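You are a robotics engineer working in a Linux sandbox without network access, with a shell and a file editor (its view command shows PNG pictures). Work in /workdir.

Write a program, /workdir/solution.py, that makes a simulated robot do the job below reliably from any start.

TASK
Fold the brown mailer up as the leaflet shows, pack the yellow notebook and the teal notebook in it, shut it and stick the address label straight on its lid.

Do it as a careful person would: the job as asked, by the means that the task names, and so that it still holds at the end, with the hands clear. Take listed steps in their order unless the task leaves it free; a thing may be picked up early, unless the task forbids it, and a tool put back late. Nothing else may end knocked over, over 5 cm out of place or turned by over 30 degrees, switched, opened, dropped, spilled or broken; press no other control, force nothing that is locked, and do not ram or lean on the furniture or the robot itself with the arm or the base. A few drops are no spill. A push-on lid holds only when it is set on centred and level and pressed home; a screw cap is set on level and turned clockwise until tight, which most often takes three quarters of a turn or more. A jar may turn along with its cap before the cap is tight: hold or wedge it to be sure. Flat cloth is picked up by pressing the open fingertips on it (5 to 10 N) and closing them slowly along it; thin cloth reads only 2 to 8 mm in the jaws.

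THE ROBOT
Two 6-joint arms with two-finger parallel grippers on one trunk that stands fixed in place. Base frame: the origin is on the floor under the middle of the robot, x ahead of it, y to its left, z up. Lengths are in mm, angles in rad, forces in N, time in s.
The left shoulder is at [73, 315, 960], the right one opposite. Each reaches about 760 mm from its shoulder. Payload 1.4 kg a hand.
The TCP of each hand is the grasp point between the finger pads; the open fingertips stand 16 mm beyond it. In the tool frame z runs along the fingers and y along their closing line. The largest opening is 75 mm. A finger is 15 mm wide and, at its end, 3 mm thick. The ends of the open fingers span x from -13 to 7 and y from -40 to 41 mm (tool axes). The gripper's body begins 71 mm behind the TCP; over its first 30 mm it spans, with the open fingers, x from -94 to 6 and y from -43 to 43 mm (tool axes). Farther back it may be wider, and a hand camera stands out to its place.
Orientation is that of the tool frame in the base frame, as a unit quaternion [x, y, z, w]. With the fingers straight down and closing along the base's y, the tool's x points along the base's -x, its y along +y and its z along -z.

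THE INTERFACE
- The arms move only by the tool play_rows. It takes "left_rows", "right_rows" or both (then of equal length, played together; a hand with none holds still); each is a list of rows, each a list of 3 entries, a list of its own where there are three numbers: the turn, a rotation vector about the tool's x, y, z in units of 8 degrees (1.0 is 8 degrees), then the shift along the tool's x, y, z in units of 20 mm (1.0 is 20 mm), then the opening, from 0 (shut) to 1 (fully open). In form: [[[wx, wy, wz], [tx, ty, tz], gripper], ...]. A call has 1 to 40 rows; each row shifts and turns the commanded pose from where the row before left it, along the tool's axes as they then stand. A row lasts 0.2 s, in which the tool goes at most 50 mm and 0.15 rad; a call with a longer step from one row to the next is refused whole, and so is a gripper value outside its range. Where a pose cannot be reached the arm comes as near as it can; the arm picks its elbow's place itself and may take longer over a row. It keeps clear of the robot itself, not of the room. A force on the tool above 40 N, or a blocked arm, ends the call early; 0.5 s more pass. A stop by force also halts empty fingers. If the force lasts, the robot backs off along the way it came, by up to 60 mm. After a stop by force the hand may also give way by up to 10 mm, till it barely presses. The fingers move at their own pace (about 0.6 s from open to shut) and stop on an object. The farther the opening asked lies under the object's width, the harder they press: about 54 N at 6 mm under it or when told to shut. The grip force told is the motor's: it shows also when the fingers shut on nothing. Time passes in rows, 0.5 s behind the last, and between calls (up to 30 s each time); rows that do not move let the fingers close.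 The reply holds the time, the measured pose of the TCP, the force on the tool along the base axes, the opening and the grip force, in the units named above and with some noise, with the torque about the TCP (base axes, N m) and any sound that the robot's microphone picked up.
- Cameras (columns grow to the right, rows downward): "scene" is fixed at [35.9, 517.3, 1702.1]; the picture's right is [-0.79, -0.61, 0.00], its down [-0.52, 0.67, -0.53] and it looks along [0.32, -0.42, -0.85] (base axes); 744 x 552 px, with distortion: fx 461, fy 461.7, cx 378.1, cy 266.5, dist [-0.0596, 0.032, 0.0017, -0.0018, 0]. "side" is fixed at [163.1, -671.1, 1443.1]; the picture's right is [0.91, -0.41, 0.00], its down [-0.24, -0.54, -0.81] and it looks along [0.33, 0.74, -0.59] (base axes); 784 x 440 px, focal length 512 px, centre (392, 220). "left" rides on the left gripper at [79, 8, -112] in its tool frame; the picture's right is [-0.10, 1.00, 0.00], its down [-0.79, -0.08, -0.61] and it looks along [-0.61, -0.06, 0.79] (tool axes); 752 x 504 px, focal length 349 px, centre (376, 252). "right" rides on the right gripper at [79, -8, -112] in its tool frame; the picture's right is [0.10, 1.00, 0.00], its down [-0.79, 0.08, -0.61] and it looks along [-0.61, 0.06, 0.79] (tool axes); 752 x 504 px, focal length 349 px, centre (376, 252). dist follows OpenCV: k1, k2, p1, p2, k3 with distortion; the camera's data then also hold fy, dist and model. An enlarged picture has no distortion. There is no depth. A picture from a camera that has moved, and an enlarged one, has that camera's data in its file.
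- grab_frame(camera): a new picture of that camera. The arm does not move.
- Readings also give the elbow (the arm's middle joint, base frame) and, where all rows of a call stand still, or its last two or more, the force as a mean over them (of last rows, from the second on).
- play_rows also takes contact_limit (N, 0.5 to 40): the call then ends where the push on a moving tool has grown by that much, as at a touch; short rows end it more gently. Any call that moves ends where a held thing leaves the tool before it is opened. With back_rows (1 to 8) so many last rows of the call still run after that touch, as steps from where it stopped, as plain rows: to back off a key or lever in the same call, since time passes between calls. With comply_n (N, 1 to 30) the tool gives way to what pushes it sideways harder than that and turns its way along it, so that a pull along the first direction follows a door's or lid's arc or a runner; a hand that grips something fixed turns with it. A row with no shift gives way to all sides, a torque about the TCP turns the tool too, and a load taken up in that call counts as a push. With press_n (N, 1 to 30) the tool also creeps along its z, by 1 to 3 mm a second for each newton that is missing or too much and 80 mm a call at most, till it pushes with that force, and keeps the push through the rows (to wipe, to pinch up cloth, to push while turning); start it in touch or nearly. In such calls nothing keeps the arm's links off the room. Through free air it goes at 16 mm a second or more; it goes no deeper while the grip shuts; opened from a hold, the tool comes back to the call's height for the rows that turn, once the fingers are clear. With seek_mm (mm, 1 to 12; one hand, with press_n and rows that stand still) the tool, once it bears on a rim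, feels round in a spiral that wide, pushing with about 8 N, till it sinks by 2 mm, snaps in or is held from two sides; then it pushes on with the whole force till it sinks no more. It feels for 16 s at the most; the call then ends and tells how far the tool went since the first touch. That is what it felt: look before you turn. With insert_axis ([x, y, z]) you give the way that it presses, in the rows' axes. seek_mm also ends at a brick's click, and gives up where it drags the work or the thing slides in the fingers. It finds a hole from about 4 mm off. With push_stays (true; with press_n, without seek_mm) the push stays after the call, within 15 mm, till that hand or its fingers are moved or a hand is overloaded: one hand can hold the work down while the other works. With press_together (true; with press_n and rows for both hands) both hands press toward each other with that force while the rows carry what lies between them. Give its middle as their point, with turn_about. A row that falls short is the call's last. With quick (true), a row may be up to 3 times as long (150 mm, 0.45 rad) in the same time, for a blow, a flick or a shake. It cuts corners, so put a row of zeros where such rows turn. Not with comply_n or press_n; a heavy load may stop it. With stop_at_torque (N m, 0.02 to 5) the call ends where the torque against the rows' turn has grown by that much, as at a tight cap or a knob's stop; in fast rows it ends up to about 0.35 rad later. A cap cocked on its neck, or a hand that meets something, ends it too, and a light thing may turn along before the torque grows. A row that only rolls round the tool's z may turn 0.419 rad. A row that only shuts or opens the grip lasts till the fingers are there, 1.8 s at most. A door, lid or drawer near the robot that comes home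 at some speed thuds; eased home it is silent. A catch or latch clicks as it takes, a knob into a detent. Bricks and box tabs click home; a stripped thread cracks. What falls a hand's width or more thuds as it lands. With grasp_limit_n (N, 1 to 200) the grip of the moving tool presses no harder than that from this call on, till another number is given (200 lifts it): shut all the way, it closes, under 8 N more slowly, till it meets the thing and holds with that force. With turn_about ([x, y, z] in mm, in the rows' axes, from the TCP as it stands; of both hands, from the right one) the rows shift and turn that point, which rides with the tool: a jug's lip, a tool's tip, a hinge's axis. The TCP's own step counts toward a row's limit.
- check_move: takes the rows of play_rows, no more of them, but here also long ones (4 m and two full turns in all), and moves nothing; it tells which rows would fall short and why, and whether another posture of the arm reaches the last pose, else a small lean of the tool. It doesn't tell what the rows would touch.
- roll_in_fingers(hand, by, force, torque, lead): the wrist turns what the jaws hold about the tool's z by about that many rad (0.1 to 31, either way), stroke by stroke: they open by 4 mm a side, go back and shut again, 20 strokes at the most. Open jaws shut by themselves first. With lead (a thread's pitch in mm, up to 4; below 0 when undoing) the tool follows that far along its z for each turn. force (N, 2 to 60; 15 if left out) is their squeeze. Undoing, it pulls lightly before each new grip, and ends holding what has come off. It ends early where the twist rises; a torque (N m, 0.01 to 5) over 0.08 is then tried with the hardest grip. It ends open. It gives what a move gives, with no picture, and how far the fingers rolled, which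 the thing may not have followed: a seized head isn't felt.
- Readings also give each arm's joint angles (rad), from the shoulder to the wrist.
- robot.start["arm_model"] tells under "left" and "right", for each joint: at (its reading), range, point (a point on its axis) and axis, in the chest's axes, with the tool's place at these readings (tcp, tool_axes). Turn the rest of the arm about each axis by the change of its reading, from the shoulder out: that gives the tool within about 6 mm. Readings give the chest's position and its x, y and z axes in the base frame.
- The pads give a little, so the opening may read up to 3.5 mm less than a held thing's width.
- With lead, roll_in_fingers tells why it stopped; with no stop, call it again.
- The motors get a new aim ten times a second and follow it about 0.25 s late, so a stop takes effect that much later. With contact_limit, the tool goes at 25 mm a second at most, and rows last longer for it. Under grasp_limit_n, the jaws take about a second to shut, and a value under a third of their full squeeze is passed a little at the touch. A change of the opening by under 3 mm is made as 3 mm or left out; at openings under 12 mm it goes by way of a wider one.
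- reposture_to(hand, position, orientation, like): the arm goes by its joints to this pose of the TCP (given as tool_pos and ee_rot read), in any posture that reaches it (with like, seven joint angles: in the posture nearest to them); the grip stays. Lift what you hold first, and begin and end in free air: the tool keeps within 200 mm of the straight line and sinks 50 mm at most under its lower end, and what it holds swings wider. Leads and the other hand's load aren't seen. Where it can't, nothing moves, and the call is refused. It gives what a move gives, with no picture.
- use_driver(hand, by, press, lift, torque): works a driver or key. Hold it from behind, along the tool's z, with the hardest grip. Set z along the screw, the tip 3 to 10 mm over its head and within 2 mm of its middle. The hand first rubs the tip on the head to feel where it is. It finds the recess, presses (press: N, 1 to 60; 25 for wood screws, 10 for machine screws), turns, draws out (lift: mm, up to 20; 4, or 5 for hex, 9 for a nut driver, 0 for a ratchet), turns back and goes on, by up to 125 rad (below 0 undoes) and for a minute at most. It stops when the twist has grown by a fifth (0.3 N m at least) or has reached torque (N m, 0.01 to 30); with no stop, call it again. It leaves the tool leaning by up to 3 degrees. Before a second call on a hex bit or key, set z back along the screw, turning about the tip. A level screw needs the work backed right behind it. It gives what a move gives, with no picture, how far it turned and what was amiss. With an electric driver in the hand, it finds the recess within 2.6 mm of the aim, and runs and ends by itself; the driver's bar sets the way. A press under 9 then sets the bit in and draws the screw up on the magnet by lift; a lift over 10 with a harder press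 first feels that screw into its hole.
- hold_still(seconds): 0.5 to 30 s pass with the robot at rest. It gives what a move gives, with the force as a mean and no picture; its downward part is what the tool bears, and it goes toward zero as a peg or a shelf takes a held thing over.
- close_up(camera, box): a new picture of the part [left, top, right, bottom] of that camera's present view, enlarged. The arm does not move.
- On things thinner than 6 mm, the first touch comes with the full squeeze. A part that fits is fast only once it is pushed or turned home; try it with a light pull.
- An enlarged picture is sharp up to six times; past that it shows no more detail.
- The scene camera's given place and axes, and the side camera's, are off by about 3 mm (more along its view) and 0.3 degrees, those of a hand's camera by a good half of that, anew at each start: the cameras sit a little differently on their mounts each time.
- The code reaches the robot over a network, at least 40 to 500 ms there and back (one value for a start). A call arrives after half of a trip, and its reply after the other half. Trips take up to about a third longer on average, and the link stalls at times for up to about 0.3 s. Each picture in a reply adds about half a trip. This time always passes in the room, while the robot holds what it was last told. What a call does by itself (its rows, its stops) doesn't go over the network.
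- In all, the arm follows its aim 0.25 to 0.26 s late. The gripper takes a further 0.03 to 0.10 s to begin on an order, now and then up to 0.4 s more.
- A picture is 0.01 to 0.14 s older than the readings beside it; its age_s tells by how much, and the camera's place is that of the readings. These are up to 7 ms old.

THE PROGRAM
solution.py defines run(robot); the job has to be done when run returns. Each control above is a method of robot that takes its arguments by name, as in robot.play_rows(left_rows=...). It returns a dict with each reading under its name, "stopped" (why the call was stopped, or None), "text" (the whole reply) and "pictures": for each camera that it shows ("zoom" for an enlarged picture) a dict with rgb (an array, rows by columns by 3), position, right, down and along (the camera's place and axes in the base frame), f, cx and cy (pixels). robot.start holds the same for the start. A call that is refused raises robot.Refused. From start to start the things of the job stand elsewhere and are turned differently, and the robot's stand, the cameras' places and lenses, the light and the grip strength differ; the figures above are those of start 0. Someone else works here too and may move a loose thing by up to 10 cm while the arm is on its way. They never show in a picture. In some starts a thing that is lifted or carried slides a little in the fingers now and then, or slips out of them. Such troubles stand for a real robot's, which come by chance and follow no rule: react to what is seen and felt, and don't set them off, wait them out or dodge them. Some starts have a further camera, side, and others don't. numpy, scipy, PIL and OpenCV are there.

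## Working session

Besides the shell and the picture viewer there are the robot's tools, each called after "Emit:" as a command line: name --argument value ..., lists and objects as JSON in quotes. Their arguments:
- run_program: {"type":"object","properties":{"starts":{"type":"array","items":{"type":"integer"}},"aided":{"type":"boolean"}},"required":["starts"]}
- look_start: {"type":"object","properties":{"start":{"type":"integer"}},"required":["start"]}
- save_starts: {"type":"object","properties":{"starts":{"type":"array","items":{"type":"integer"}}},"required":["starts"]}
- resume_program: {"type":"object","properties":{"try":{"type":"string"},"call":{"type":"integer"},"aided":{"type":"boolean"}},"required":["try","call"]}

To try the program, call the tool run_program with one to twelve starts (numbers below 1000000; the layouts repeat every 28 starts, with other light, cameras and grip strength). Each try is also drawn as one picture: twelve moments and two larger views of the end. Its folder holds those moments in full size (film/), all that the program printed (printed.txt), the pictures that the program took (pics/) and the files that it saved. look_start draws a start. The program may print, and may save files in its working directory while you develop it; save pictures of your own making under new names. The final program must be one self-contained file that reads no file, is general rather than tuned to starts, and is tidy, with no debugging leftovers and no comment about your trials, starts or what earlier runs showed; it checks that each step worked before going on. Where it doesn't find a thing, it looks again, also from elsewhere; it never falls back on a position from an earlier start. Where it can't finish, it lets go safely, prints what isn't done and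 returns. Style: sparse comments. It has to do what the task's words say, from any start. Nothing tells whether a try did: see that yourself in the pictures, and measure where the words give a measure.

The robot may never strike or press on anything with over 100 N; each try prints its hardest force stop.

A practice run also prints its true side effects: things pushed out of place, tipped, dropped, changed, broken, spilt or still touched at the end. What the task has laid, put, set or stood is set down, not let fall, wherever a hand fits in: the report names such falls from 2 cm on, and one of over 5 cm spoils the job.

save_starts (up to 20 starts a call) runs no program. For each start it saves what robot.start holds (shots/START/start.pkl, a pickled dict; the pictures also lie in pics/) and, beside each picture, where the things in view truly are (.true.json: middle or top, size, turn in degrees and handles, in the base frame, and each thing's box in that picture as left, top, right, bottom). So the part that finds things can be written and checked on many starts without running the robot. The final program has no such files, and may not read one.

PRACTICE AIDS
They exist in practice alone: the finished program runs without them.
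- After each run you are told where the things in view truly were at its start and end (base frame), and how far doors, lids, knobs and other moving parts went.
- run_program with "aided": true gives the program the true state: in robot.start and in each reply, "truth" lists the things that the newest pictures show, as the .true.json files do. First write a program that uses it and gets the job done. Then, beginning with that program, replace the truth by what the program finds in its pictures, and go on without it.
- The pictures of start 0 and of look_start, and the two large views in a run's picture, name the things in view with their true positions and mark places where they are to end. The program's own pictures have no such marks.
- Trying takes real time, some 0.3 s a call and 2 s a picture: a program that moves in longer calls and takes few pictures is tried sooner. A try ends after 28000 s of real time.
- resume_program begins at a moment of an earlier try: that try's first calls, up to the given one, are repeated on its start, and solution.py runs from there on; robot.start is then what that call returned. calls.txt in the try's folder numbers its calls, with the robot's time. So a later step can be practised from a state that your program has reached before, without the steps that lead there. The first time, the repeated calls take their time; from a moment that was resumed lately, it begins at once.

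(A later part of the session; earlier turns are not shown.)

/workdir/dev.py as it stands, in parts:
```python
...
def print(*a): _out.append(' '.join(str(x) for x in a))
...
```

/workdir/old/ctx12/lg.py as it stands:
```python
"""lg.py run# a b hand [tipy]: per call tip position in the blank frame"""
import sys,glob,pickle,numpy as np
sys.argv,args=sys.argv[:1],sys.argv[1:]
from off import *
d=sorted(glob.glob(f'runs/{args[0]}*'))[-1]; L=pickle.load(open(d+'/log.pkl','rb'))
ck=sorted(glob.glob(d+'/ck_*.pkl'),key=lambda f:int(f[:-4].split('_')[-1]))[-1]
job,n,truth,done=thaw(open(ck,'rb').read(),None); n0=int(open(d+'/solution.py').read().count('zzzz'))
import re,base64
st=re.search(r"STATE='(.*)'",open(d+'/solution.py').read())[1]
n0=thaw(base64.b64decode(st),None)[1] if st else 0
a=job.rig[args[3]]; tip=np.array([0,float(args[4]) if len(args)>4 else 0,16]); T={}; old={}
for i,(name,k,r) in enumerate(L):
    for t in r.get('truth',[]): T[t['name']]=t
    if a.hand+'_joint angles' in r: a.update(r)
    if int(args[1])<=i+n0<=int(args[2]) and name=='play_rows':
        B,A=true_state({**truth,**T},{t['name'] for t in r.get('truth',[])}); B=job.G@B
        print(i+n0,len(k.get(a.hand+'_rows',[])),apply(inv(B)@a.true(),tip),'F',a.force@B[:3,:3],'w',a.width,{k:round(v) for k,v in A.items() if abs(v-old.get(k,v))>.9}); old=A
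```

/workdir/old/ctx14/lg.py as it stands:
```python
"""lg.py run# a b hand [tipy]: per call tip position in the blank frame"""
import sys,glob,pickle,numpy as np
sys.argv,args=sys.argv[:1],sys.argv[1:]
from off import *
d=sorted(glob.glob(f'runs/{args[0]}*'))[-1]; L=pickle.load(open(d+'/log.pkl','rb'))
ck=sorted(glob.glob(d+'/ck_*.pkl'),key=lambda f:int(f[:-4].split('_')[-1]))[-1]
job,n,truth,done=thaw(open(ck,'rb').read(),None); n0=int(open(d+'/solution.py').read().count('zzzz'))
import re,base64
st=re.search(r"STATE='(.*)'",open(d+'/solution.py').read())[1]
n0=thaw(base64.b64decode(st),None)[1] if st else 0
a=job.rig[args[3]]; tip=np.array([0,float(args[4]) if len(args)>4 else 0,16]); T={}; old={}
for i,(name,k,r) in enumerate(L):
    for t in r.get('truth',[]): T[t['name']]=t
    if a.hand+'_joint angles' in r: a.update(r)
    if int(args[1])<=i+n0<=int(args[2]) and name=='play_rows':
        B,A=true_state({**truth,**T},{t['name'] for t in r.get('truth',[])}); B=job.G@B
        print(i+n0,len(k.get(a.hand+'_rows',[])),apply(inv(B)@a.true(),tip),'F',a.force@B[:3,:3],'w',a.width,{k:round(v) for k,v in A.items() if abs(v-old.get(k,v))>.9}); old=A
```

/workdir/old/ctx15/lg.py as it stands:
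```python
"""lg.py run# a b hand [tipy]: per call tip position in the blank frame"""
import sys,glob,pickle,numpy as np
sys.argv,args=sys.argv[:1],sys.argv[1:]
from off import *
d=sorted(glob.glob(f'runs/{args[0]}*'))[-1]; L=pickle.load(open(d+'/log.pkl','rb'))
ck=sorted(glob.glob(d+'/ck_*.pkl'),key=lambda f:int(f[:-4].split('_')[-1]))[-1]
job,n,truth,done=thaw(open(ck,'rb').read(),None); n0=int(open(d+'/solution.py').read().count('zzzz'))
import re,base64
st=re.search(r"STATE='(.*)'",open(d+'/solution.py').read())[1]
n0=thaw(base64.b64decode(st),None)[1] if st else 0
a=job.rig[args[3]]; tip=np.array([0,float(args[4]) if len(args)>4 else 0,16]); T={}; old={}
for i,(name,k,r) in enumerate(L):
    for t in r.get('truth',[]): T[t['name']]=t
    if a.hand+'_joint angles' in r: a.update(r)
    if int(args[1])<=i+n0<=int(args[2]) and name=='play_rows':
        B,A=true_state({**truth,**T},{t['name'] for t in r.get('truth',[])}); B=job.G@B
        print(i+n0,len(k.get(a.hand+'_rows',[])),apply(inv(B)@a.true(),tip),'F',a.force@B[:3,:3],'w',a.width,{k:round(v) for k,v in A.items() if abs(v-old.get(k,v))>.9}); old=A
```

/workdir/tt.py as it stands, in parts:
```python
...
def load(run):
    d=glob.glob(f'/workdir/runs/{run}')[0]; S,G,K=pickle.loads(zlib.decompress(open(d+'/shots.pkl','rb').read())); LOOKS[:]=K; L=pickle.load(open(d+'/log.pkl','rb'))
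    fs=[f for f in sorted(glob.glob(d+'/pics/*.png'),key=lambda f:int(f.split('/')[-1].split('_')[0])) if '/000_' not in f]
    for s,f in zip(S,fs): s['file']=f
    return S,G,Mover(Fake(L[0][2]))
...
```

```bash
cd /workdir && cat n.sh lg.py dev.py && ls runs | tail -8 && ls runs/071_start13
```

```text
# n.sh run start [width]
python3 - /workdir/runs/0$1_start$2/notes.txt ${3:-190} <<'P'
import sys,re
last=None
for l in open(sys.argv[1]):
    l=re.sub(r' t=\d+','',l.rstrip()); m=re.search(r'B=\([^)]*\)',l)
    if m:
        if m[0]==last: l=l.replace(m[0],'')
        last=m[0]
    print(re.sub(r' +',' ',l).replace('[ ','[')[:int(sys.argv[2])])
P
"""lg.py run_dir a b [hands]: per call tip position in the blank frame (frame frozen at call a)"""
import sys,glob,pickle,re,base64,numpy as np
sys.argv,args=sys.argv[:1],sys.argv[1:]
from off import *
d='runs/'+args[0]; L=pickle.load(open(d+'/log.pkl','rb'))
ck=sorted(glob.glob(d+'/ck_*.pkl'),key=lambda f:int(f[:-4].split('_')[-1]))[-1]
job=thaw(open(ck,'rb').read(),None)[0]
st=re.search(r"STATE='(.*)'",open(d+'/solution.py').read())[1]
n0=thaw(base64.b64decode(st),None)[1] if st else 0
tipy=float(args[3]) if len(args)>3 else 0
T={}; old={}; B0=None
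for i,(name,k,r) in enumerate(L):
    for t in r.get('truth',[]): T[t['name']]=t
    if 'left_joint angles' in r:
        for a in job.rig.arms.values(): a.update(r)
    if int(args[1])<=i+n0<=int(args[2]) and name in('play_rows','hold_still'):
        B,A=true_state(T,{t['name'] for t in r.get('truth',[])}); B=job.G@B; B0=B if B0 is None else B0; m=T['brown mailer']
        s=f"{i+n0} t={r['t']:.1f} "
        for h in HANDS:
            if h+'_rows' in k:
                a=job.rig[h]; P=inv(B0)@a.true(); s+=f"{h[0]}{len(k[h+'_rows'])} {apply(P,TIP+tipy*a.width/2*Y).round(1)} "+(f"z{P[:3,2].round(2)} x{P[:3,0].round(2)}" if not tipy else '')+f" F{(np.array(r[h+'_wrist_force'])@B0[:3,:3]).round()} w{a.width:.0f} "
        print(s,'| M',np.round(apply(inv(B0)@job.G,m['centre'])),f"yaw{m['yaw']:.0f} t{m['tilt']}",' '.join(f'{k}={v:.0f}' for k,v in A.items() if abs(v-old.get(k,v))>.9),r.get('stopped') or ''); old=A


import pickle, time, io, base64, zlib, traceback
_out=[]
def print(*a): _out.append(' '.join(str(x) for x in a))
class Log:
    def __init__(s,robot):
        s.r=robot; s.start=robot.start; s.Refused=robot.Refused; s.n=0; s.truth={}; s.fresh=set(); s.log=[('start',{},s.strip(robot.start))]
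    def strip(s,r):
        s.fresh={t['name'] for t in r.get('truth',[])}
        for t in r.get('truth',[]): s.truth[t['name']]=t
        d={k:v for k,v in r.items() if k!='pictures'}
        d['pictures']={c:{k:v for k,v in p.items() if k!='rgb'} for c,p in r.get('pictures',{}).items()}
        return d
    def __getattr__(s,n):
        f=getattr(s.r,n)
        def g(**k):
            r=f(**k); s.n+=1
            for l in r.get('text','').split('\n'):
                if 'out of reach' in l or 'sound' in l or 'stopped' in l or 'heard' in l or 'click' in l: print(f'  [{s.n}]',l[:12],'..',l[-110:])
            s.log.append((n,k,s.strip(r))); return r
        return g
def freeze(obj):
    class P(pickle.Pickler):
        def persistent_id(s,o):
            if isinstance(o,Log): return 'robot'
            if isinstance(o,type) and globals().get(o.__name__) is o and o is not Rot: return 'c'+o.__name__
            if isinstance(o,np.ndarray) and o.size>150000: return 'big'
    b=io.BytesIO(); P(b,4).dump(obj); return zlib.compress(b.getvalue())
def thaw(data,robot):
    class U(pickle.Unpickler):
        def persistent_load(s,p): return robot if p=='robot' else None if p=='big' else globals()[p[1:]]
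    return U(io.BytesIO(zlib.decompress(data))).load()
SHORT={'front wall':'front','back wall':'back','lid':'lid','tuck flap':'tuck'}
for _s,_t in (('right','R'),('left','L')):
    SHORT.update({_s+' '+a:b+_t for a,b in (('front ear','fear'),('back ear','bear'),('outer wall','outer'),('wall top','top'),('inner wall','inner'),('lid wing','wing'))})
def true_state(truth,fresh=None):
    m=truth['brown mailer']; A={}; P=[[0,0,0]]; Q=[m['centre']]
    for k,t in truth.items():
        if k[13:] in SHORT: A[SHORT[k[13:]]]=t['now']
    for k,t in truth.items():
        n=SHORT.get(k[13:])
        if n and PANELS[n][0]=='floor' and (fresh is None or k in fresh): P.append(PANELS[n][1]); Q.append(t['pivot'])
    P,Q=np.array(P,float),np.array(Q,float); y0=np.radians(m['yaw'])
    x,_=solve(lambda x:(apply(flat_pose(*x),P)-Q)[:,:2].ravel(),[*m['centre'][:2],y0],[.1,.1,.001],(np.r_[m['centre'][:2],y0],[9,9,.015]),scale=1)
    return flat_pose(*x),A
def felt(a):
    links=a.links(a.q); tip=apply(links[-1]@a.tool,TIP)
    J=np.array([np.cross(T[:3,:3]@ax,tip-apply(T,p))/1000 for T,ax,p in zip(links,a.axes,a.points)])
    tau=a.STIFF*(a.ik(a.cmd)[0]-a.q-a.DRAG*a.way); w=1/(a.STIFF*a.DRAG)
    return np.linalg.lstsq(J*w[:,None],tau*w,rcond=None)[0]
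KEYS=['x','y','yaw']+NAMES[1:]
def diff(a,b,lim=1.9): return ' '.join(f'{k}{d:+.1f}' for k,d in zip(KEYS,a-b) if abs(d)>(lim if k not in KEYS[:3] else .9))
class Dev(Job):
    G=np.eye(4); HELP=True
    def state(s):
        r=s.rig.robot; B,A=true_state(r.truth,r.fresh); return s.G@B,A
    def note(s,tag,*hands):
        r=s.rig.robot; rep=s.rig.reply; t=f"{tag} #{r.n}"
        if 'brown mailer' in r.truth and s.B is not None:
            B,A=s.state(); m=r.truth['brown mailer']
            t+=f" B=({B[0,3]:.1f},{B[1,3]:.1f},{np.degrees(yaw_of(B)):.1f}"+(f" z{m['centre'][2]:.0f} t{m['tilt']}" if m['tilt'] or m['centre'][2]>762 else '')+") "
            old=s.__dict__.setdefault('said',{})
            t+=' '.join(f'{k}={v:.0f}' for k,v in A.items() if abs(v-old.get(k,0))>.9); old.update({k:v for k,v in A.items() if abs(v-old.get(k,0))>.9})
        for h in hands:
            a=s.rig[h]; R=s.B[:3,:3]
            e=(apply(a.true(),TIP)-apply(a.goal,TIP))@R if a.goal is not None else None
            t+=f" |{h[0]} e={e} F={felt(a)@R} w={a.width:.0f}"
        print(t)
    def begin(s,what,attempt): print(f"== {what} {attempt} #{s.rig.robot.n} t={s.rig.reply['t']:.0f} real={time.time()-T0:.0f} cpu={time.process_time():.0f}")
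    def looked(s,q,fit,views,sure):
        r=s.rig.robot; t=f"look q={q:.2f} n={fit.sought.sum():.0f} {''.join(v.camera[:2] for v in views)}{'' if sure else ' unsure'}"
        LOOKS.append(dict(n=r.n,shots=[v.shot for v in views],mean=fit.mean,sigma=fit.sigma,loose=dict(s.loose),locked=list(s.locked),state=fit.state.copy(),B=s.B,angles=dict(s.angles),q=q))
        if 'brown mailer' not in r.truth: return print(t,fit.state[:3],{k:round(fit.state[KEYS.index(k)]) for k in s.loose})
        B,A=s.state(); fresh={SHORT.get(k[13:]) for k in r.fresh}
        true=np.r_[B[:2,3],fit.state[2]+np.degrees(wrap(yaw_of(B)-np.radians(fit.state[2]))),[A[n] if n in fresh and fit.sigma[KEYS.index(n)]>.5 else fit.state[KEYS.index(n)] for n in NAMES[1:]]]
        LOOKS[-1]['true']=true; d=np.abs(fit.state-true); t+=' err: '+diff(fit.state,true)
        if s.HELP and 'brown mailer' in r.fresh and q>.6 and (d[:3].max()>6 or d[3:].max()>12): fit.state[:]=true; t+=' OVERRIDE'
        s.note(t)
    def glanced(s,t): print(f'glance {t.found.sum():.0f}/{t.sought.sum():.0f}',diff(t.state,t.mean))
    def found(s,what,T,seen):
        r=s.rig.robot; t=f'found {what} #{r.n} {T[:3,3]} {np.degrees(yaw_of(T)):.1f} {np.round(np.array(seen,float),2).tolist()}'
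        if 'label' in what and 'address label' in r.truth:
            l=r.truth['address label']; c=apply(s.G,l['centre']); p=T[:3,3]+(73.5*Z if what in('label','label near') else 0)
            t+=f" err {p-c} {np.degrees(wrap(yaw_of(T)-yaw_of(s.G)-np.radians(l['yaw']))):.1f}"
        if 'holder' in what:
            for c in s.waiting:
                if c+' notebook' in r.truth: t+=f" {c} {(apply(T,SLOTS[c])-apply(s.G,r.truth[c+' notebook']['centre']))@T[:3,:3]}"
        print(t)
    def told(s,name):
        t=s.rig.robot.truth.get(name+' notebook'); return f"{apply(inv(s.B)@s.G,t['centre'])} tilt{t['tilt']}" if t else ''
    def told_label(s):
        t=s.rig.robot.truth.get('address label')
        if not t or 'brown mailer' not in s.rig.robot.truth: return ''
        B=inv(s.G)@s.state()[0]; return f"L{apply(inv(B),t['centre'])} yaw{np.degrees(wrap(np.radians(t['yaw'])-yaw_of(B))):.0f} tilt{t['tilt']}"
    def find_holder(s,views=()):
        r=s.rig.robot
        if len(views) and 'brown mailer' in r.truth: s.G=s.B@inv(true_state(r.truth)[0]); print('G',(s.B-true_state(r.truth)[0])[:2,3],np.degrees(yaw_of(s.G)).round(2))
        Job.find_holder(s,views)
_shoot=Eyes.shoot
def shoot(eyes,camera,*a,**k):
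    v=_shoot(eyes,camera,*a,**k); r=eyes.robot; v.shot=len(SHOTS)
    SHOTS.append(dict(n=r.n,camera=camera,T=v.T,gain=v.gain,hidden=np.packbits(v.hidden>0),q={h:(eyes.rig[h].q,eyes.rig[h].width,eyes.rig[h].errors) for h in HANDS},truth=dict(r.truth),fresh=r.fresh))
    return v
Mover.wall=500; Arm.rests=3; Job.laid=False
SHOTS=[]; LOOKS=[]; Eyes.shoot=shoot; T0=time.time(); UNTIL=None
def keep(robot,job):
    pickle.dump(robot.log,open('log.pkl','wb')); open('shots.pkl','wb').write(zlib.compress(pickle.dumps((SHOTS,job and job.G,LOOKS)))); open('notes.txt','w').write('\n'.join(_out)+'\n')
def run(robot):
    robot=Log(robot); job=None
    try:
        if STATE:
            job,robot.n,robot.truth=thaw(base64.b64decode(STATE),robot); job.rig.take(robot.start); robot.strip(robot.start)
        else: job=Dev(robot)
        for k,step in enumerate(job.steps()):
            if step[1](): continue
            if UNTIL and k>UNTIL: break
            job.step(*step)
            if not k: print('rim',job.rig.rim,'depth',job.depth,job.rig.depth)
            job.rig.take(robot.hold_still(seconds=.5))
            open(f'ck_{k}_{robot.n}.pkl','wb').write(freeze((job,robot.n,robot.truth)))
        job.rig.clear(); job.begin('END',0); job.note(job.told_label()+job.told('teal')+job.told('yellow'))
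    except Stuck as e: print('STUCK',e)
    except Exception: print(traceback.format_exc()[-1200:])
    finally: keep(robot,job)
070_start26
070_start27
071_start10
071_start13
071_start18
071_start20
071_start26
071_start27
calls.txt
ck_0_66.pkl
ck_1_94.pkl
ck_2_136.pkl
ck_3_229.pkl
film
film.png
log.pkl
notes.txt
pics
printed.txt
shots.pkl
solution.py
```

```bash
cd /workdir && bash n.sh 71 13 260 | head -70
```

```text
== find the things 0 #0 real=0 cpu=1
blank 2.42336 [542.4 -164.4]
cal scene 0.86 300
cal side 1.0 346
cal left [219, 179, 210, 296, 187, 163, 172, 211, 171]
cal right [169, 188, 202, 213, 239, 201, 189, 210, 211]
cal [543.9 -163. ] 109.55847134081189 [0.27, 0.15, 0.52, 0.48, 0.56, 0.31, 0.27, 0.51, 1.0, 0.43, 0.44, 0.57, 0.73, 0.37, 0.32, 0.4, 0.26, 0.48, 0.5, 0.33]
G [0. -1.4] 0.34
found notebook holder #54 [422.3 223.4 761.5] -6.0 [0.74] teal [0.4 0.7 0. ] yellow [1.6 0.5 0. ]
found notebook holder #56 [422.3 223.4 761.5] -6.0 [0.74, 0.94] teal [0.4 0.7 0. ] yellow [1.6 0.5 0. ]
found label #59 [545.1 -443.5 761.5] -118.9 [0.81] err [-1.5 -1.1 0. ] 0.8
found label #61 [547. -442.3 761.5] -118.9 [0.81, 0.79] err [0.3 0.1 0. ] 0.8
look q=0.95 n=519 risi err: x+1.0 y-1.6 #65 B=(544.0,-163.0,109.4)
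rim 304.5 depth 697.2433170047202 722.2433170047202
== lift the front wall 0 #66 real=131 cpu=17
settle [545.1 -164.6 109.6] 49797 -> [400 -15 170] 31 54
glance 63/67
dragged 1.0 to [460. -75. 130.] #70 B=(470.1,-81.0,121.3) |r e=[-1.5 2.6 -1.6] F=[2.7 3.5 -9.6] w=75
look q=0.95 n=448 risi err: x+1.0 y+1.2 tuck-2.2 #74 B=(470.2,-80.9,121.2)
settle [471.2 -79.7 120.8] 11703 -> [400 -15 170] 25 57
dragged 3.0 to [400. -15. 170.] #79 B=(420.1,-13.1,157.7) |r e=[-0.3 0.1 -2.5] F=[1.8 4.3 -9.7] w=75
look q=0.94 n=475 risi err: x+1.0 y+1.0 tuck-2.7 #83 B=(419.2,-13.2,157.6)
settle [420.1 -12.2 157.2] 32 -> None 16 59
fit left [-50. 0. 28.] 20.0
pinched 9.1 #88 B=(419.9,-11.5,157.4) front=38 |l e=[3.5 1.4 -7.3] F=[-0.5 1.6 -19.1] w=55
look q=0.94 n=506 risi err: tuck-3.8 #93 B=(419.1,-16.9,157.6) front=15
== fold the back wall 0 #94 real=256 cpu=24
settle [419.3 -16. 157.5] 30 -> None 20 11
fit left [-11.1 -33.6 95.7 52. 5.3] 20.0
glance 88/100 x+2.2 y+1.7 tuck+2.7
pried #103 B=(418.6,-16.8,157.6) lid=6 back=6 |r e=[0.6 -5.8 0.1] F=[-0.5 -5.3 1.2] w=75
pried #107 B=(418.8,-16.8,157.6) tuck=3 lid=14 back=26 |r e=[1.5 -7.6 0.1] F=[-0.8 -1.7 0.2] w=75
look q=0.92 n=413 risc err: x+2.1 #112 B=(418.6,-16.8,157.6) tuck=1 lid=-0 back=8
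under #114 |r e=[-0.2 2.1 -2.3] F=[-0.4 0.4 2.8] w=0 |l e=[2. -3. -8.6] F=[-0.1 2. -15.8] w=0
sweep 29 lag 0 rho 201/200 R 1.3 #115 lid=9 back=22
sweep 50 lag 0 rho 196/195 R 1.4 #116 tuck=3 lid=14 back=39
sweep 71 lag -0 rho 185/185 R 1.5 #117 lid=13 back=60
sweep 92 lag -1 rho 167/159 R 1.4 #118 tuck=2 lid=11 back=84
sweep 110 lag 1 rho 127/128 R 1.1 #119 B=(418.3,-16.7,157.7) lid=9 back=102
slid #120 lid=2 back=115 |r e=[-0.7 -7.1 3.1] F=[-0.4 -2.4 -3.9] w=0
sweep 128 lag -4 rho 47/40 R 5.0 #121 back=128
sweep 146 lag 5 rho 48/40 R 4.7 #122 bearR=-5 back=138
sweep 155 lag 11 rho 48/40 R 5.1 #123 bearR=-14 back=142
sweep 155 lag 9 rho 48/40 R 5.9 #124 bearR=-19 back=143
sweep 155 lag 9 rho 49/40 R 6.7 #125 B=(418.6,-16.8,157.6) bearR=-22
sweep 155 lag 8 rho 49/40 R 7.4 #126 bearR=-24 back=145
sweep 155 lag 7 rho 49/40 R 8.1 #127 bearR=-28 back=146
over #128 |r e=[-1.6 -3.5 5.1] F=[-0.2 -4.3 -10.2] w=0 |l e=[2.3 -3. -9.2] F=[-0.2 1.9 -15.6] w=0
look q=0.89 n=593 lesi err: x+1.5 y+1.2 back-3.0 lid+3.3 wingR+2.8 wingL+1.9 #135 B=(418.5,-16.9,157.4) bearR=-13 back=87 bearL=-13
== fold the front wall 0 #136 real=398 cpu=30
settle [420.1 -15.7 157.4] 30 -> [400 -15 170] 20 15
resync right 1 [11.7 -22.3 36.2]
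glance 124/174 x-1.1 y+3.1 back-4.6 wingL+2.5
dragged 1.0 to [400. -15. 170.] #142 B=(376.0,-23.5,161.2) lid=96 back=45 bearL=0 |r e=[11.8 -37.8 -3.2] F=[-0.1 5.7 -15.3] w=74
resync right 1 [-7.7 21.9 -25.3]
look q=0.38 n=417 risi err: x+0.9 y+1.4 back+26.8 lid-34.3 tuck+77.5 bearR-18.0 wingR-5.0 wingL-7.2 #147 B=(372.1,-17.3,161.4) lid=72 back=40
resync right 2 [-1.5 -1.2 -5.5]
look q=0.22 n=574 risiri err: x+3.1 y+10.1 front+36.8 back+61.6 lid-97.6 tuck+84.8 fearR+98.8 bearR-23.2 outerR-19.5 topR+35.6 wingR-15.9 outerL-6.8 wingL+6.6 #150 B=(372.2,-17.4,161.4)
resync right 3 [-2.6 -0.2 -2.3]
look q=0.36 n=580 siriri err: y+1.1 back+21.2 lid-38.0 tuck+59.2 bearR-21.6 topR-4.3 innerR+5.6 wingR+65.2 bearL-10.1 wingL+14.1 #152 bearL=-5
look q=0.78 n=429 ririri err: tuck+2.6 fearR-1.9 topR-9.3 innerR+9.1 #154 B=(372.1,-17.3,161.4)
settle [373. -16.7 161.4] 210 -> [400 -15 170] 21 19
dragged 1.0 to [400. -15. 170.] #158 B=(336.3,-47.7,161.7) lid=88 back=44 front=13 |l e=[39.8 7.3 -33.4] F=[0.4 0.4 -2.6] w=75
look q=0.75 n=402 lesi err: x+0.9 y+1.2 lid+19.3 fearL+80.0 innerL+3.1 #162 B=(335.3,-48.6,161.4) lid=72 back=41
settle [336.2 -47.4 161.1] 1459 -> [400 -15 170] 23 26
dragged 0.0 to [400. -15. 170.] #165 B=(352.4,-61.9,163.4) lid=91 back=30 |l e=[-0.4 -34.8 -38.2] F=[-0.4 0.3 -1.4] w=75
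look q=0.72 n=402 lesi err: x+2.3 y+1.7 lid+19.3 fearL+80.5 innerL+2.6 #169 B=(352.8,-61.5,163.8 z762 t1) lid=72 back=40
settle [355.1 -59.8 163.4] 604 -> [400 -15 170] 22 28
dragged 0.0 to [400. -15. 170.] #172 B=(389.2,-45.6,165.7) lid=92 back=49 bearL=-6 |l e=[7.4 -37.9 -37.6] F=[-0.2 -0. 0.3] w=75
look q=0.70 n=364 lesi err: x+0.9 lid+19.2 topR-9.3 innerR+9.0 #176 B=(389.3,-45.1,165.6) lid=72 back=40Exception ignored on flushing sys.stdout:
BrokenPipeError: [Errno 32] Broken pipe
```

```bash
cd /workdir && python lg.py 071_start13 135 143; python - <<'P'
import pickle,numpy as np
L=pickle.load(open('/workdir/runs/071_start13/log.pkl','rb'))
for i in range(134,143):
    n,k,r=L[i]
    print(i,n,{a:(len(b) if hasattr(b,'__len__') else b) for a,b in k.items()}, r['text'][:600].replace('\n',' | '))
    print()
P
```

```text
136 t=325.1  | M [ 0.  0. -0.] yaw157 t0  
137 t=331.2 l22 [ 261.6 -307.6  231.8] z[-0.3 -0.1 -1. ] x[ 0.9  0.4 -0.3] F[-2. -1.  1.] w0  | M [ 0.  0. -0.] yaw157 t0  
138 t=344.0 r29 [-21.1  34.5  71.4] z[-0.1  0.  -1. ] x[-0.  1.  0.] F[ 0. 10. 10.] w75  | M [ 6. -1.  1.] yaw158 t0 back=84 
139 t=345.4 r4 [-19.8  16.1  70.4] z[-0.1 -0.  -1. ] x[-0.  1. -0.] F[-6.  2. 24.] w75  | M [ 6. -1.  1.] yaw158 t0 lid=4 back=86 
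141 t=348.1 r10 [ 5.7  5.5 -1.5] z[-0.  0. -1.] x[-0.  1.  0.] F[-2.  0. 22.] w74  | M [24. 28. -0.] yaw161 t0 tuck=4 lid=122 back=-0 bearL=0 
142 t=356.3 r38 [ 29.7 -11.   -1.7] z[ 0.1 -0.1 -1. ] x[-0.5  0.9 -0.1] F[-6. -2. 21.] w74  | M [37. 22. -0.] yaw161 t0 tuck=2 lid=96 back=45 
143 t=358.5 r8 [ 45.5 -28.5   2.2] z[ 0.1 -0.1 -1. ] x[-0.4  0.9 -0.2] F[-3. -7.  0.] w75  | M [43. 18.  1.] yaw161 t0 lid=94 back=48 
134 grab_frame {'camera': 4} taken

135 close_up {'camera': 4, 'box': 4} 2.17 times; it has an f, cx and cy of its own

136 hold_still {'seconds': 0.5} t: 325.1 | left_tool_pos: [337.7, 16.3, 992.0] | left_ee_rot: [0.899, 0.373, 0.14, 0.184] | left_wrist_force: [-1.0, 1.5, -0.6] | left_mean force: [-0.89, 1.67, -1.0] | left_torque: [-0.03, 0.01, 0.0] | left_gripper_width: 0.0 | left_grasp_force: 36.7 | left_joint angles: [0.988, 0.115, 0.0, 1.773, 0.829, 1.772, -1.41] | left_elbow: [87.8, 258.0, 1222.1] | right_tool_pos: [294.3, -367.0, 1009.9] | right_ee_rot: [-0.009, 0.992, 0.007, 0.123] | right_wrist_force: [1.2, 1.2, 0.4] | right_mean force: [1.01, -0.01, 0.61] | right_torque: [0.02, -0.01, -0.01] | right_gripper_width: 0.0 | right_grasp_force: 40.5 | right_joint angles: 

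137 play_rows {'left_rows': 22} t: 331.2 | left_tool_pos: [289.6, 373.2, 1012.6] | left_ee_rot: [-0.014, 0.988, 0.017, 0.15] | left_wrist_force: [2.4, 0.3, 1.2] | left_mean force: [1.39, -0.36, 0.11] | left_torque: [0.04, -0.01, -0.04] | left_gripper_width: 0.0 | left_grasp_force: 36.9 | left_joint angles: [-0.295, -0.223, 0.0, 1.885, 1.182, 1.52, -0.262] | left_elbow: [22.9, 288.9, 1216.9] | right_tool_pos: [294.2, -367.0, 1009.8] | right_ee_rot: [-0.009, 0.992, 0.007, 0.123] | right_wrist_force: [0.4, 0.5, 0.4] | right_mean force: [0.96, 0.14, 0.59] | right_torque: [-0.01, -0.03, 0.01] | right_gripper_width: 0.0 | right_grasp_force: 39.6 | right_joint angl

138 play_rows {'right_rows': 29} t: 344.0 | left_tool_pos: [289.3, 373.3, 1012.4] | left_ee_rot: [-0.014, 0.988, 0.017, 0.15] | left_wrist_force: [0.6, 0.3, -0.2] | left_mean force: [1.17, 0.2, 0.73] | left_torque: [0.01, -0.04, -0.05] | left_gripper_width: 0.0 | left_grasp_force: 36.7 | left_joint angles: [-0.297, -0.225, 0.0, 1.887, 1.182, 1.52, -0.262] | left_elbow: [22.9, 288.9, 1216.9] | right_tool_pos: [424.3, -59.8, 851.2] | right_ee_rot: [-0.569, 0.822, -0.026, -0.016] | right_wrist_force: [-4.3, -9.5, 10.3] | right_mean force: [0.81, -5.27, 13.05] | right_torque: [-0.05, 0.42, 0.1] | right_gripper_width: 75.0 | right_grasp_force: 0.0 | right_joint an

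139 play_rows {'right_rows': 4} t: 345.4 | left_tool_pos: [289.3, 373.3, 1012.4] | left_ee_rot: [-0.014, 0.988, 0.017, 0.15] | left_wrist_force: [1.0, -0.4, 0.5] | left_mean force: [1.39, -0.39, 0.67] | left_torque: [0.05, -0.01, -0.02] | left_gripper_width: 0.0 | left_grasp_force: 36.3 | left_joint angles: [-0.297, -0.225, 0.0, 1.887, 1.182, 1.52, -0.262] | left_elbow: [22.9, 288.9, 1216.9] | right_tool_pos: [430.0, -43.2, 850.2] | right_ee_rot: [-0.573, 0.819, -0.023, 0.0] | right_wrist_force: [4.8, -4.7, 24.3] | right_mean force: [5.83, -5.29, 24.48] | right_torque: [-0.44, 1.21, 0.28] | right_gripper_width: 75.0 | right_grasp_force: 0.0 | right_joint ang

140 grab_frame {'camera': 5} taken

141 play_rows {'right_rows': 10} t: 348.1 | left_tool_pos: [289.2, 373.3, 1012.4] | left_ee_rot: [-0.014, 0.989, 0.017, 0.149] | left_wrist_force: [1.0, -0.6, 0.9] | left_torque: [-0.01, -0.03, -0.05] | left_gripper_width: 0.0 | left_grasp_force: 37.3 | left_joint angles: [-0.297, -0.225, 0.0, 1.887, 1.182, 1.52, -0.26] | left_elbow: [22.9, 288.9, 1216.9] | right_tool_pos: [411.2, -23.8, 779.5] | right_ee_rot: [-0.571, 0.821, 0.004, -0.024] | right_wrist_force: [1.9, -0.8, 22.1] | right_torque: [-0.36, 0.3, 0.19] | right_gripper_width: 74.4 | right_grasp_force: 0.0 | right_joint angles: [0.71, 1.079, 0.0, 1.0, 1.108, 1.559, -0.506] | right_elbow: [252.0, -1

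142 play_rows {'right_rows': 38} t: 356.3 | left_tool_pos: [289.1, 373.3, 1012.4] | left_ee_rot: [-0.014, 0.989, 0.017, 0.149] | left_wrist_force: [0.8, 0.6, 0.0] | left_mean force: [1.14, -0.02, 0.28] | left_torque: [0.04, 0.0, 0.01] | left_gripper_width: 0.0 | left_grasp_force: 36.9 | left_joint angles: [-0.297, -0.225, 0.0, 1.887, 1.182, 1.52, -0.26] | left_elbow: [22.9, 288.9, 1216.9] | right_tool_pos: [395.6, -0.4, 777.5] | right_ee_rot: [0.74, -0.67, -0.053, -0.018] | right_wrist_force: [6.5, 0.0, 20.6] | right_mean force: [7.23, 1.92, 20.49] | right_torque: [0.02, 0.53, -0.04] | right_gripper_width: 74.4 | right_grasp_force: 0.0 | right_joint angles: [
```

View /workdir/runs/071_start13/film.png

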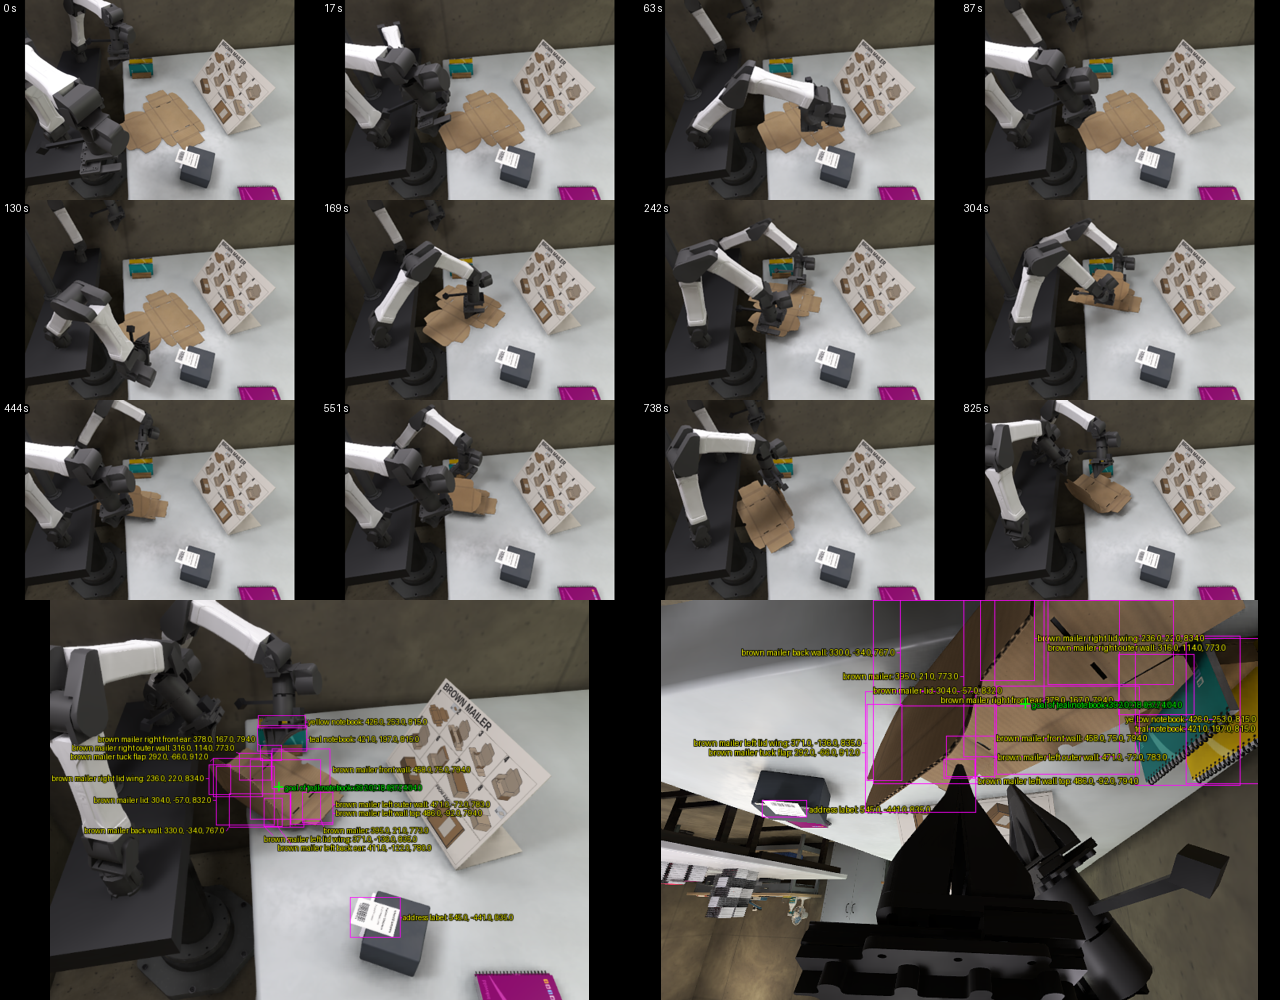

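```bash
cd /workdir && cat solid.py model.py off.py
```

```text
class Solid:
    """A convex body: its faces, and points along its edges."""

    def __init__(self, corners, step=9.0):
        corners = np.asarray(corners, float)
        hull = ConvexHull(corners)
        self.corners = corners[hull.vertices]
        self.faces = np.unique(np.round(hull.equations, 4), axis=0)
        points = [self.corners]
        for i, (tri, near) in enumerate(zip(hull.simplices, hull.neighbors)):
            for k, j in enumerate(near):
                if j > i and hull.equations[i, :3] @ hull.equations[j, :3] < 0.999:
                    a, b = corners[np.delete(tri, k)]
                    points.append(np.linspace(a, b, int(np.linalg.norm(b - a) / step) + 2)[1:-1])
        self.points = np.vstack(points)
        self.centre = (corners.min(0) + corners.max(0)) / 2
        self.radius = np.linalg.norm(corners - self.centre, axis=1).max()

    def distance(self, P):
        return (P @ self.faces[:, :3].T + self.faces[:, 3]).max(-1)


def block(xs, ys, zs, step=14.0):
    return Solid([(x, y, z) for x in xs for y in ys for z in zs], step)


def drum(a, b, r):
    a, b = np.array(a, float), np.array(b, float)
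    u = unit(np.cross(b - a, [0.3, 0.5, 0.8]))
    v = np.cross(unit(b - a), u)
    return Solid([p + r * (u * np.cos(t) + v * np.sin(t)) for p in (a, b) for t in np.arange(10) * np.pi / 5], 25)


def _finger(s):
    cuts = [(16, -6, 3.0), (-12, -31, 6.5), (-45, -64, 20.5), (-56, -93, 23.5), (-70, -93, 23.5)]
    return [Solid([(x, s * y, z) for z, x0, t in pair for x in (x0, 6.5) for y in (0, t)], 5 + 3 * i)
            for i, pair in enumerate(zip(cuts, cuts[1:]))]


FINGERS = {s: _finger(s) for s in (1, -1)}
PALM = [block((-94, 6.5), (-43, 43), (-92, -64)), drum((-44, 0, -92), (-44, 0, -200), 31), block((-94, -70), (-15, 15), (-111, -92))]
CAMERA = {s: [block((70, 101), (8 * s - 13, 8 * s + 13), (-139, -106)), block((-16, 72), (8 * s - 6, 8 * s + 6), (-131, -119))] for s in (1, -1)}
WRIST = [drum((280, 0, 250), (358, 0, 250), 36), drum((265, -38, 324), (265, 38, 324), 36), block((265, 345), (-32, 32), (260, 345), 25)]
FOREARM = block((10, 250), (-32, 32), (285, 358), 25)
UPPER_ARM = [block((-15, 55), (-35, 35), (0, 264), 40), drum((20, -64, 264), (20, 64, 264), 58), drum((20, -55, 0), (20, 55, 0), 60)]


def hand_solids(arm, T, opening, q=None, whole=False):
    """The hand at true pose T, with its wrist and forearm, as (solid, pose) pairs."""
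    parts = [(f, T @ pose(None, [0, s * 37.5 * opening, 0])) for s in (1, -1) for f in FINGERS[s]]
    parts += [(p, T) for p in PALM + CAMERA[arm.s]]
    links = arm.links(arm.ik(T)[0] if q is None else q)
    at = pose(None, arm.base)
    parts += [(w, links[3] @ at) for w in WRIST] + [(FOREARM, links[2] @ at)]
    return parts + [(u, links[1] @ at) for u in UPPER_ARM if whole]


def gap(first, second, far=40.0):
    """About the least distance between two sets of (solid, pose); far if it is more than that."""
    if not first or not second:
        return far
    ca, cb = (np.array([T[:3, :3] @ s.centre + T[:3, 3] for s, T in parts]) for parts in (first, second))
    apart = np.linalg.norm(ca[:, None] - cb, axis=2) - np.add.outer([s.radius for s, _ in first], [s.radius for s, _ in second])
    for k in np.argsort(apart, axis=None):
        i, j = divmod(k, len(second))
        if apart[i, j] >= far:
            break
        (a, A), (b, B) = first[i], second[j]
        D = inv(B) @ A
        far = min(far, b.distance(apply(D, a.points)).min(), a.distance(apply(inv(D), b.points)).min())
    return far


def corners(parts):
    return np.vstack([apply(T, solid.corners) for solid, T in parts])


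def lowest(parts):
    return corners(parts)[:, 2].min()


CARD = {k: Solid([p + d * Z for p in v[3] for d in (-1.5, 1.5)], 6) for k, v in PANELS.items()}


def card_solids(B, angles, skip=()):
    return [(CARD[k], T) for k, T in panel_poses(B, angles).items() if k not in skip]


STAND = [(block((-100, 160), (-420, 420), (740, 893), 30), np.eye(4))]


def _mirror(pts):
    return [(-x, y) for x, y in pts[::-1]]


def _panels():
    """name: (parent, a point of the crease, its axis, outline), in the flat blank's frame; z = 0 is mid card."""
    arc = [(82.5 - 22 + 22 * np.cos(a), 253 + 22 * np.sin(a)) for a in np.linspace(0, np.pi / 2, 5)]
    notch = [(11 * np.cos(a), -110.5 + 11 * np.sin(a)) for a in np.linspace(np.pi, 0, 7)]
    P = {'floor': (None, None, None, [(-98.2, -62.5), (98.2, -62.5), (98.2, 62.5), (-98.2, 62.5)]),
         'front': ('floor', (0, -62.5), -X, [(-95, -110.5)] + notch + [(95, -110.5), (95, -62.5), (-95, -62.5)]),
         'back': ('floor', (0, 62.5), X, [(-95, 62.5), (95, 62.5), (95, 110.5), (-95, 110.5)]),
         'lid': ('back', (0, 110.5), X, [(-87.3, 110.5), (87.3, 110.5), (87.3, 232), (-87.3, 232)]),
         'tuck': ('lid', (0, 232), X, [(-82.5, 232), (82.5, 232)] + arc + _mirror(arc))}
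    ear = [(95, 65.7), (149.5, 65.7), (153.5, 69.7), (153.5, 93), (128.5, 106.5), (95, 109)]
    side = {'fear': ('front', 95, [(x, -y) for x, y in ear[::-1]]),
            'bear': ('back', 95, ear),
            'outer': ('floor', 98.2, [(98.2, -64), (146.2, -64), (146.2, 64), (98.2, 64)]),
            'top': ('outer', 146.2, [(146.2, -60), (153, -60), (153, 60), (146.2, 60)]),
            'inner': ('top', 153, [(153, -59.7), (199.2, -57), (199.2, 57), (153, 59.7)]),
            'wing': ('lid', 87.3, [(87.3, 113), (94, 114.5), (101, 119.5), (110, 131), (119, 146.5), (126.4, 165),
                                   (126.4, 212), (87.3, 225.5)])}
    for s, tag in ((1, 'R'), (-1, 'L')):
        for name, (parent, x, pts) in side.items():
            P[name + tag] = (parent + tag if parent in side else parent, (s * x, 0), -s * Y, pts if s > 0 else _mirror(pts))
    return {k: (a, b and np.array([*b, 0.]), c, np.array([(x, y, 0.) for x, y in d])) for k, (a, b, c, d) in P.items()}


PANELS = _panels()


def panel_poses(B, angles):
    out = {}
    for name, (parent, point, axis, _) in PANELS.items():
        out[name] = B if parent is None else out[parent] @ hinge(point, axis, np.radians(angles.get(name, 0)))
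    return out
"""off.py layouts [last step] : dry run with true places; env F = slice of frames to draw, V = views, Q = quiet"""
import sys,os,pickle,glob,json,mk,builtins,ut
from draw import *
exec(mk.source('st.py',None)); print=builtins.print
Arm.bent=lambda a:a.goal if a.goal is not None else a.true()
class Fake:
    Refused=Exception
    def __init__(s,start): s.start=start; s.r=dict(start,stopped=None,text=''); s.r.pop('truth',None); s.T={}; s.n=0; s.truth={}
    def play_rows(s,**k):
        r=s.r=dict(s.r); s.n+=1
        for h in HANDS:
            T=s.T.setdefault(h,Chain(h).fk(np.delete(r[h+'_joint angles'],2)))
            for w,t,g in k.get(h+'_rows',[]):
                if np.linalg.norm(t)*20>50.01 or np.linalg.norm(w)*np.radians(8)>.1501: print('  !! ROW TOO LONG',h)
                if not 0<=g<=1: print('  !! BAD OPENING',g)
                T=T@pose(rot(np.radians(8)*np.array(w)),20*np.array(t)); r[h+'_gripper_width']=75*g
            s.T[h]=T; r[h+'_joint angles']=np.insert(PL[h][0] if h in PL else Chain(h).ik(T)[0],2,0)
        r['heard']='click'; r['right_grasp_force']=3; r['t']+=.7+.2*len(k.get('left_rows') or k.get('right_rows')); return r
    def hold_still(s,seconds): s.r['t']+=seconds; return s.r
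JOB=[]; PL={}; CM={}; WORST={}; BAD={}; FILM=[]
_drive=Rig.drive
def drive(rig,plans,*a,**k):
    for h in HANDS: PL.setdefault(h,(rig[h].q,rig[h].grip))
    n=len(next(iter(plans.values())))
    for i in range((n-1)%2,n,2):
        for h in plans: PL[h]=plans[h][i][:2]
        S={h:rig.body(h,*PL[h]) for h in HANDS}
        for h in plans: CM[h]=rig[h].command(plans[h][i][0],plans[h][i][2],0)
        C={h:hand_solids(rig[h],CM.get(h,rig[h].cmd),PL[h][1],whole=True) for h in HANDS}
        v={'hands':(gap(S['left'],S['right'],9),5),'cmd hands':(gap(C['left'],C['right'],9),3),'cmd stand':(min(gap(C[h][:17],STAND,9) for h in plans),3),'cmd margin':(min(100*rig[h].margin(CM[h]) for h in plans),1)}
        for h in plans:
            v.update({f'{h} {n}':(gap(S[h][:17],p,9),2) for n,p in rig.things.items() if n!='mailer'})
            v.update({h+' wall':(rig.wall-corners(S[h])[:,1].max(),-1.5),h+' table':(lowest(S[h])-760,-.9),h+' slack':(100*rig[h].slack(rig[h].true(PL[h][0]+rig[h].sag(PL[h][0]))),2)})
        for n,(x,lim) in v.items():
            if x<lim:
                if x<WORST.get(n,99): BAD[n]=(S,rig.things.get('mailer',[]))
                WORST[n]=round(float(min(x,WORST.get(n,99))),1)
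    return _drive(rig,plans,*a,**k)
Rig.drive=drive
def note(s,tag,*h):
    if WORST: print('   ',tag,'!!',WORST); WORST.clear()
    if tag!='end': FILM.append((tag,{h:s.rig.body(h) for h in HANDS},s.rig.things['mailer']+s.rig.things['holder']+s.rig.things['feeder'],s.B))
def shot(tag,S,M,B,view): return draw([(S['left'][:17]+S['left'][20:],(200,120,90)),(S['right'][:17]+S['right'][20:],(110,190,110)),(M,(110,160,215))],B,view,title=tag)
def why(rig,hand,station,mate,card):
    a=rig[hand]; T=inv(a.stand(a.errors))@station[0]; q=a.ik(T)[0]-a.errors[:6]; m=np.minimum(q-a.LO,a.HI-q)
    real,told=rig.bodies(hand,station)
    v={f'j{m.argmin()+1}':100*m.min(),'reach':100*(q[2]-.55) if a.ik(T)[1]<0 else -31-a.ik(T)[1]}
    v.update({n:gap(real[:17]+real[20:],p) for n,p in rig.things.items() if n!='mailer'})
    v.update(mate=gap(real[:17]+real[20:],mate[0]),cmdmate=gap(told[:19],mate[1][:19]),cmdstand=gap(told[:17],STAND),self=gap(told[:13],told[17:20]),table=lowest(real[8:17])-755,wall=rig.wall-corners(real)[:,1].max(),
        twist=200*(.42-np.linalg.norm(rotvec(real[8][1][:3,:3].T@told[8][1][:3,:3]))))
    if station[2][2]<-3: v['rim']=apply(station[0],TIP)[0]-rig.rim-6
    for c in card: v['card '+[k for k in CARD if CARD[k] is c[0]][0]]=5+2*gap(real[:17],[c])
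    return {k:round(float(x)) for k,x in v.items() if x<9}
_fit=Mover.fit
def fit(rig,hand,make,best,spread):
    mark,x=_fit(rig,hand,make,best,spread)
    w=[why(rig,hand,*m) for m in make(*x)]
    if any(w): print('    why',hand,x,w)
    return mark,x
_way=Mover.way_to
def way_to(rig,hand,T,opening,margin=14.,n=0):
    t=time.time(); w=_way(rig,hand,T,opening,margin,n)
    if w is None:
        a=rig[hand]; out=[]
        for q in (a.q,a.joints_for(T)):
            p=rig.body(hand,q,opening); m=p[:17]+p[20:]
            v={n:gap(m,x) for n,x in rig.things.items()}; v.update(mate=gap(m,rig.body(other(hand))),own=gap(p[:13],p[17:20]),floor=lowest(m)-rig.floor,depth=rig.depth-corners(m)[:,0].max())
            out.append((np.round(q,2).tolist(),{k:round(x) for k,x in v.items() if x<20}))
        print('    no way',hand,margin,round(time.time()-t),*out); BAD['way']=({hand:rig.body(hand,a.joints_for(T),opening),other(hand):rig.body(other(hand))},sum(rig.things.values(),[]))
    return w
Mover.way_to=way_to
RIMS={}
def places(n):
    t=ut.truth(n); a,b=(np.array(t[c+' notebook']['centre'][:2]) for c in ('teal','yellow')); l=t['address label']
    return true_state(t)[0],flat_pose(*(a+b)/2,np.arctan2(*(b-a)[::-1])-np.pi/2),flat_pose(*l['centre'][:2],np.radians(l['yaw']))
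class Dry(Dev):
    note=note; told=told_label=found=glanced=lambda *a:''
    def begin(s,what,attempt): s.note('end'); print(f"== {what} {attempt} #{s.rig.robot.n} t={s.rig.reply['t']:.0f} cpu={time.process_time()-s.cpu:.0f}")
    def survey(s):
        rig=s.rig; s.B,s.holder,s.feeder=places(s.layout); s.update(); s.stock(); rig.things['feeder']=[(p,s.feeder) for p in FEEDER]; s.widen(rig.things['mailer']); rig.clear(); s.widen(rig.things['holder'])
        views=[s.eyes.shoot(c) for c in s.eyes.offsets]
        s.depth=max(s.depth,corners(rig.things['mailer'])[:,0].max()+10); rig.floor=TABLE; rig.rim=RIMS.get(s.layout) or table_edge(views)
        rig.depth=max(s.depth+25,s.holder[0,3]+125,s.feeder[0,3]+60); print('rim',rig.rim,'wall',round(rig.wall))
    def find(s,what,marks,T,views,*sight):
        hand=HANDS[int(T[1,3]<0)]; s.rig.park(other(hand)); v=s.eyes.regard(hand,T,marks,(),*sight); share=v.share(apply(T,np.vstack([P for *_,P in marks])))
        if share<.9: print('    share',what,share)
        return T
    def track(s,views,shift,ranges):
        t=s.tracker(views,s.B,shift,ranges); t.spread=np.diag(t.foresee(views[0])[1]); t.count=t.foresee(views[0])[0]; return 1,t
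    def looked(s,q,fit,views,sure):
        if fit.count<60: print('    few edges',fit.count)
        views.append(views[0]); fit.spread=np.eye(len(fit.spread))*.01
    def approach(s,*a): s.wary=False; Job.approach(s,*a)
    def check_grip(s,h): pass
    def let_go(s): raise SystemError
def dry(n,last=99):
    start=ut.start(n); PL.clear(); CM.clear(); FILM.clear(); job=Dry(Fake(start)); job.layout=n; job.cpu=time.process_time(); JOB[:]=[job]
    try:
        for k,step in enumerate(job.steps()):
            if k<=last: job.step(*step)
        job.begin('END',0)
    except (Stuck,SystemError) as e: print('STUCK',e,' '.join(re.findall(r'line \d+, in (\w+)',traceback.format_exc())[2:-3]))
    return job
if __name__=='__main__':
    Mover.fit=fit; Eyes.shoot=lambda e,c,*a:e.preview(c); polish=lambda v,m,T,*a:(1,T); likeness=lambda *a:1
    if os.environ.get('Q'): print=lambda *a:None if str(a[0]) in('fit','packed','resync') else builtins.print(*a,flush=True)
    for n in eval('['+sys.argv[1]+']'):
        print('########',n); job=dry(n,int(sys.argv[2]) if len(sys.argv)>2 else 99)
    V=eval(os.environ.get('V','[(-60,25),(0,0),(-90,89)]'))
    if 'F' in os.environ: sheet([shot(*f,v) for f in eval('FILM['+os.environ['F']+']') for v in V],max(3,len(V)) if len(V)>1 else 4)
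    elif BAD: sheet([shot(n,*b,job.B,v) for n,b in list(BAD.items())[:3] for v in V])
```

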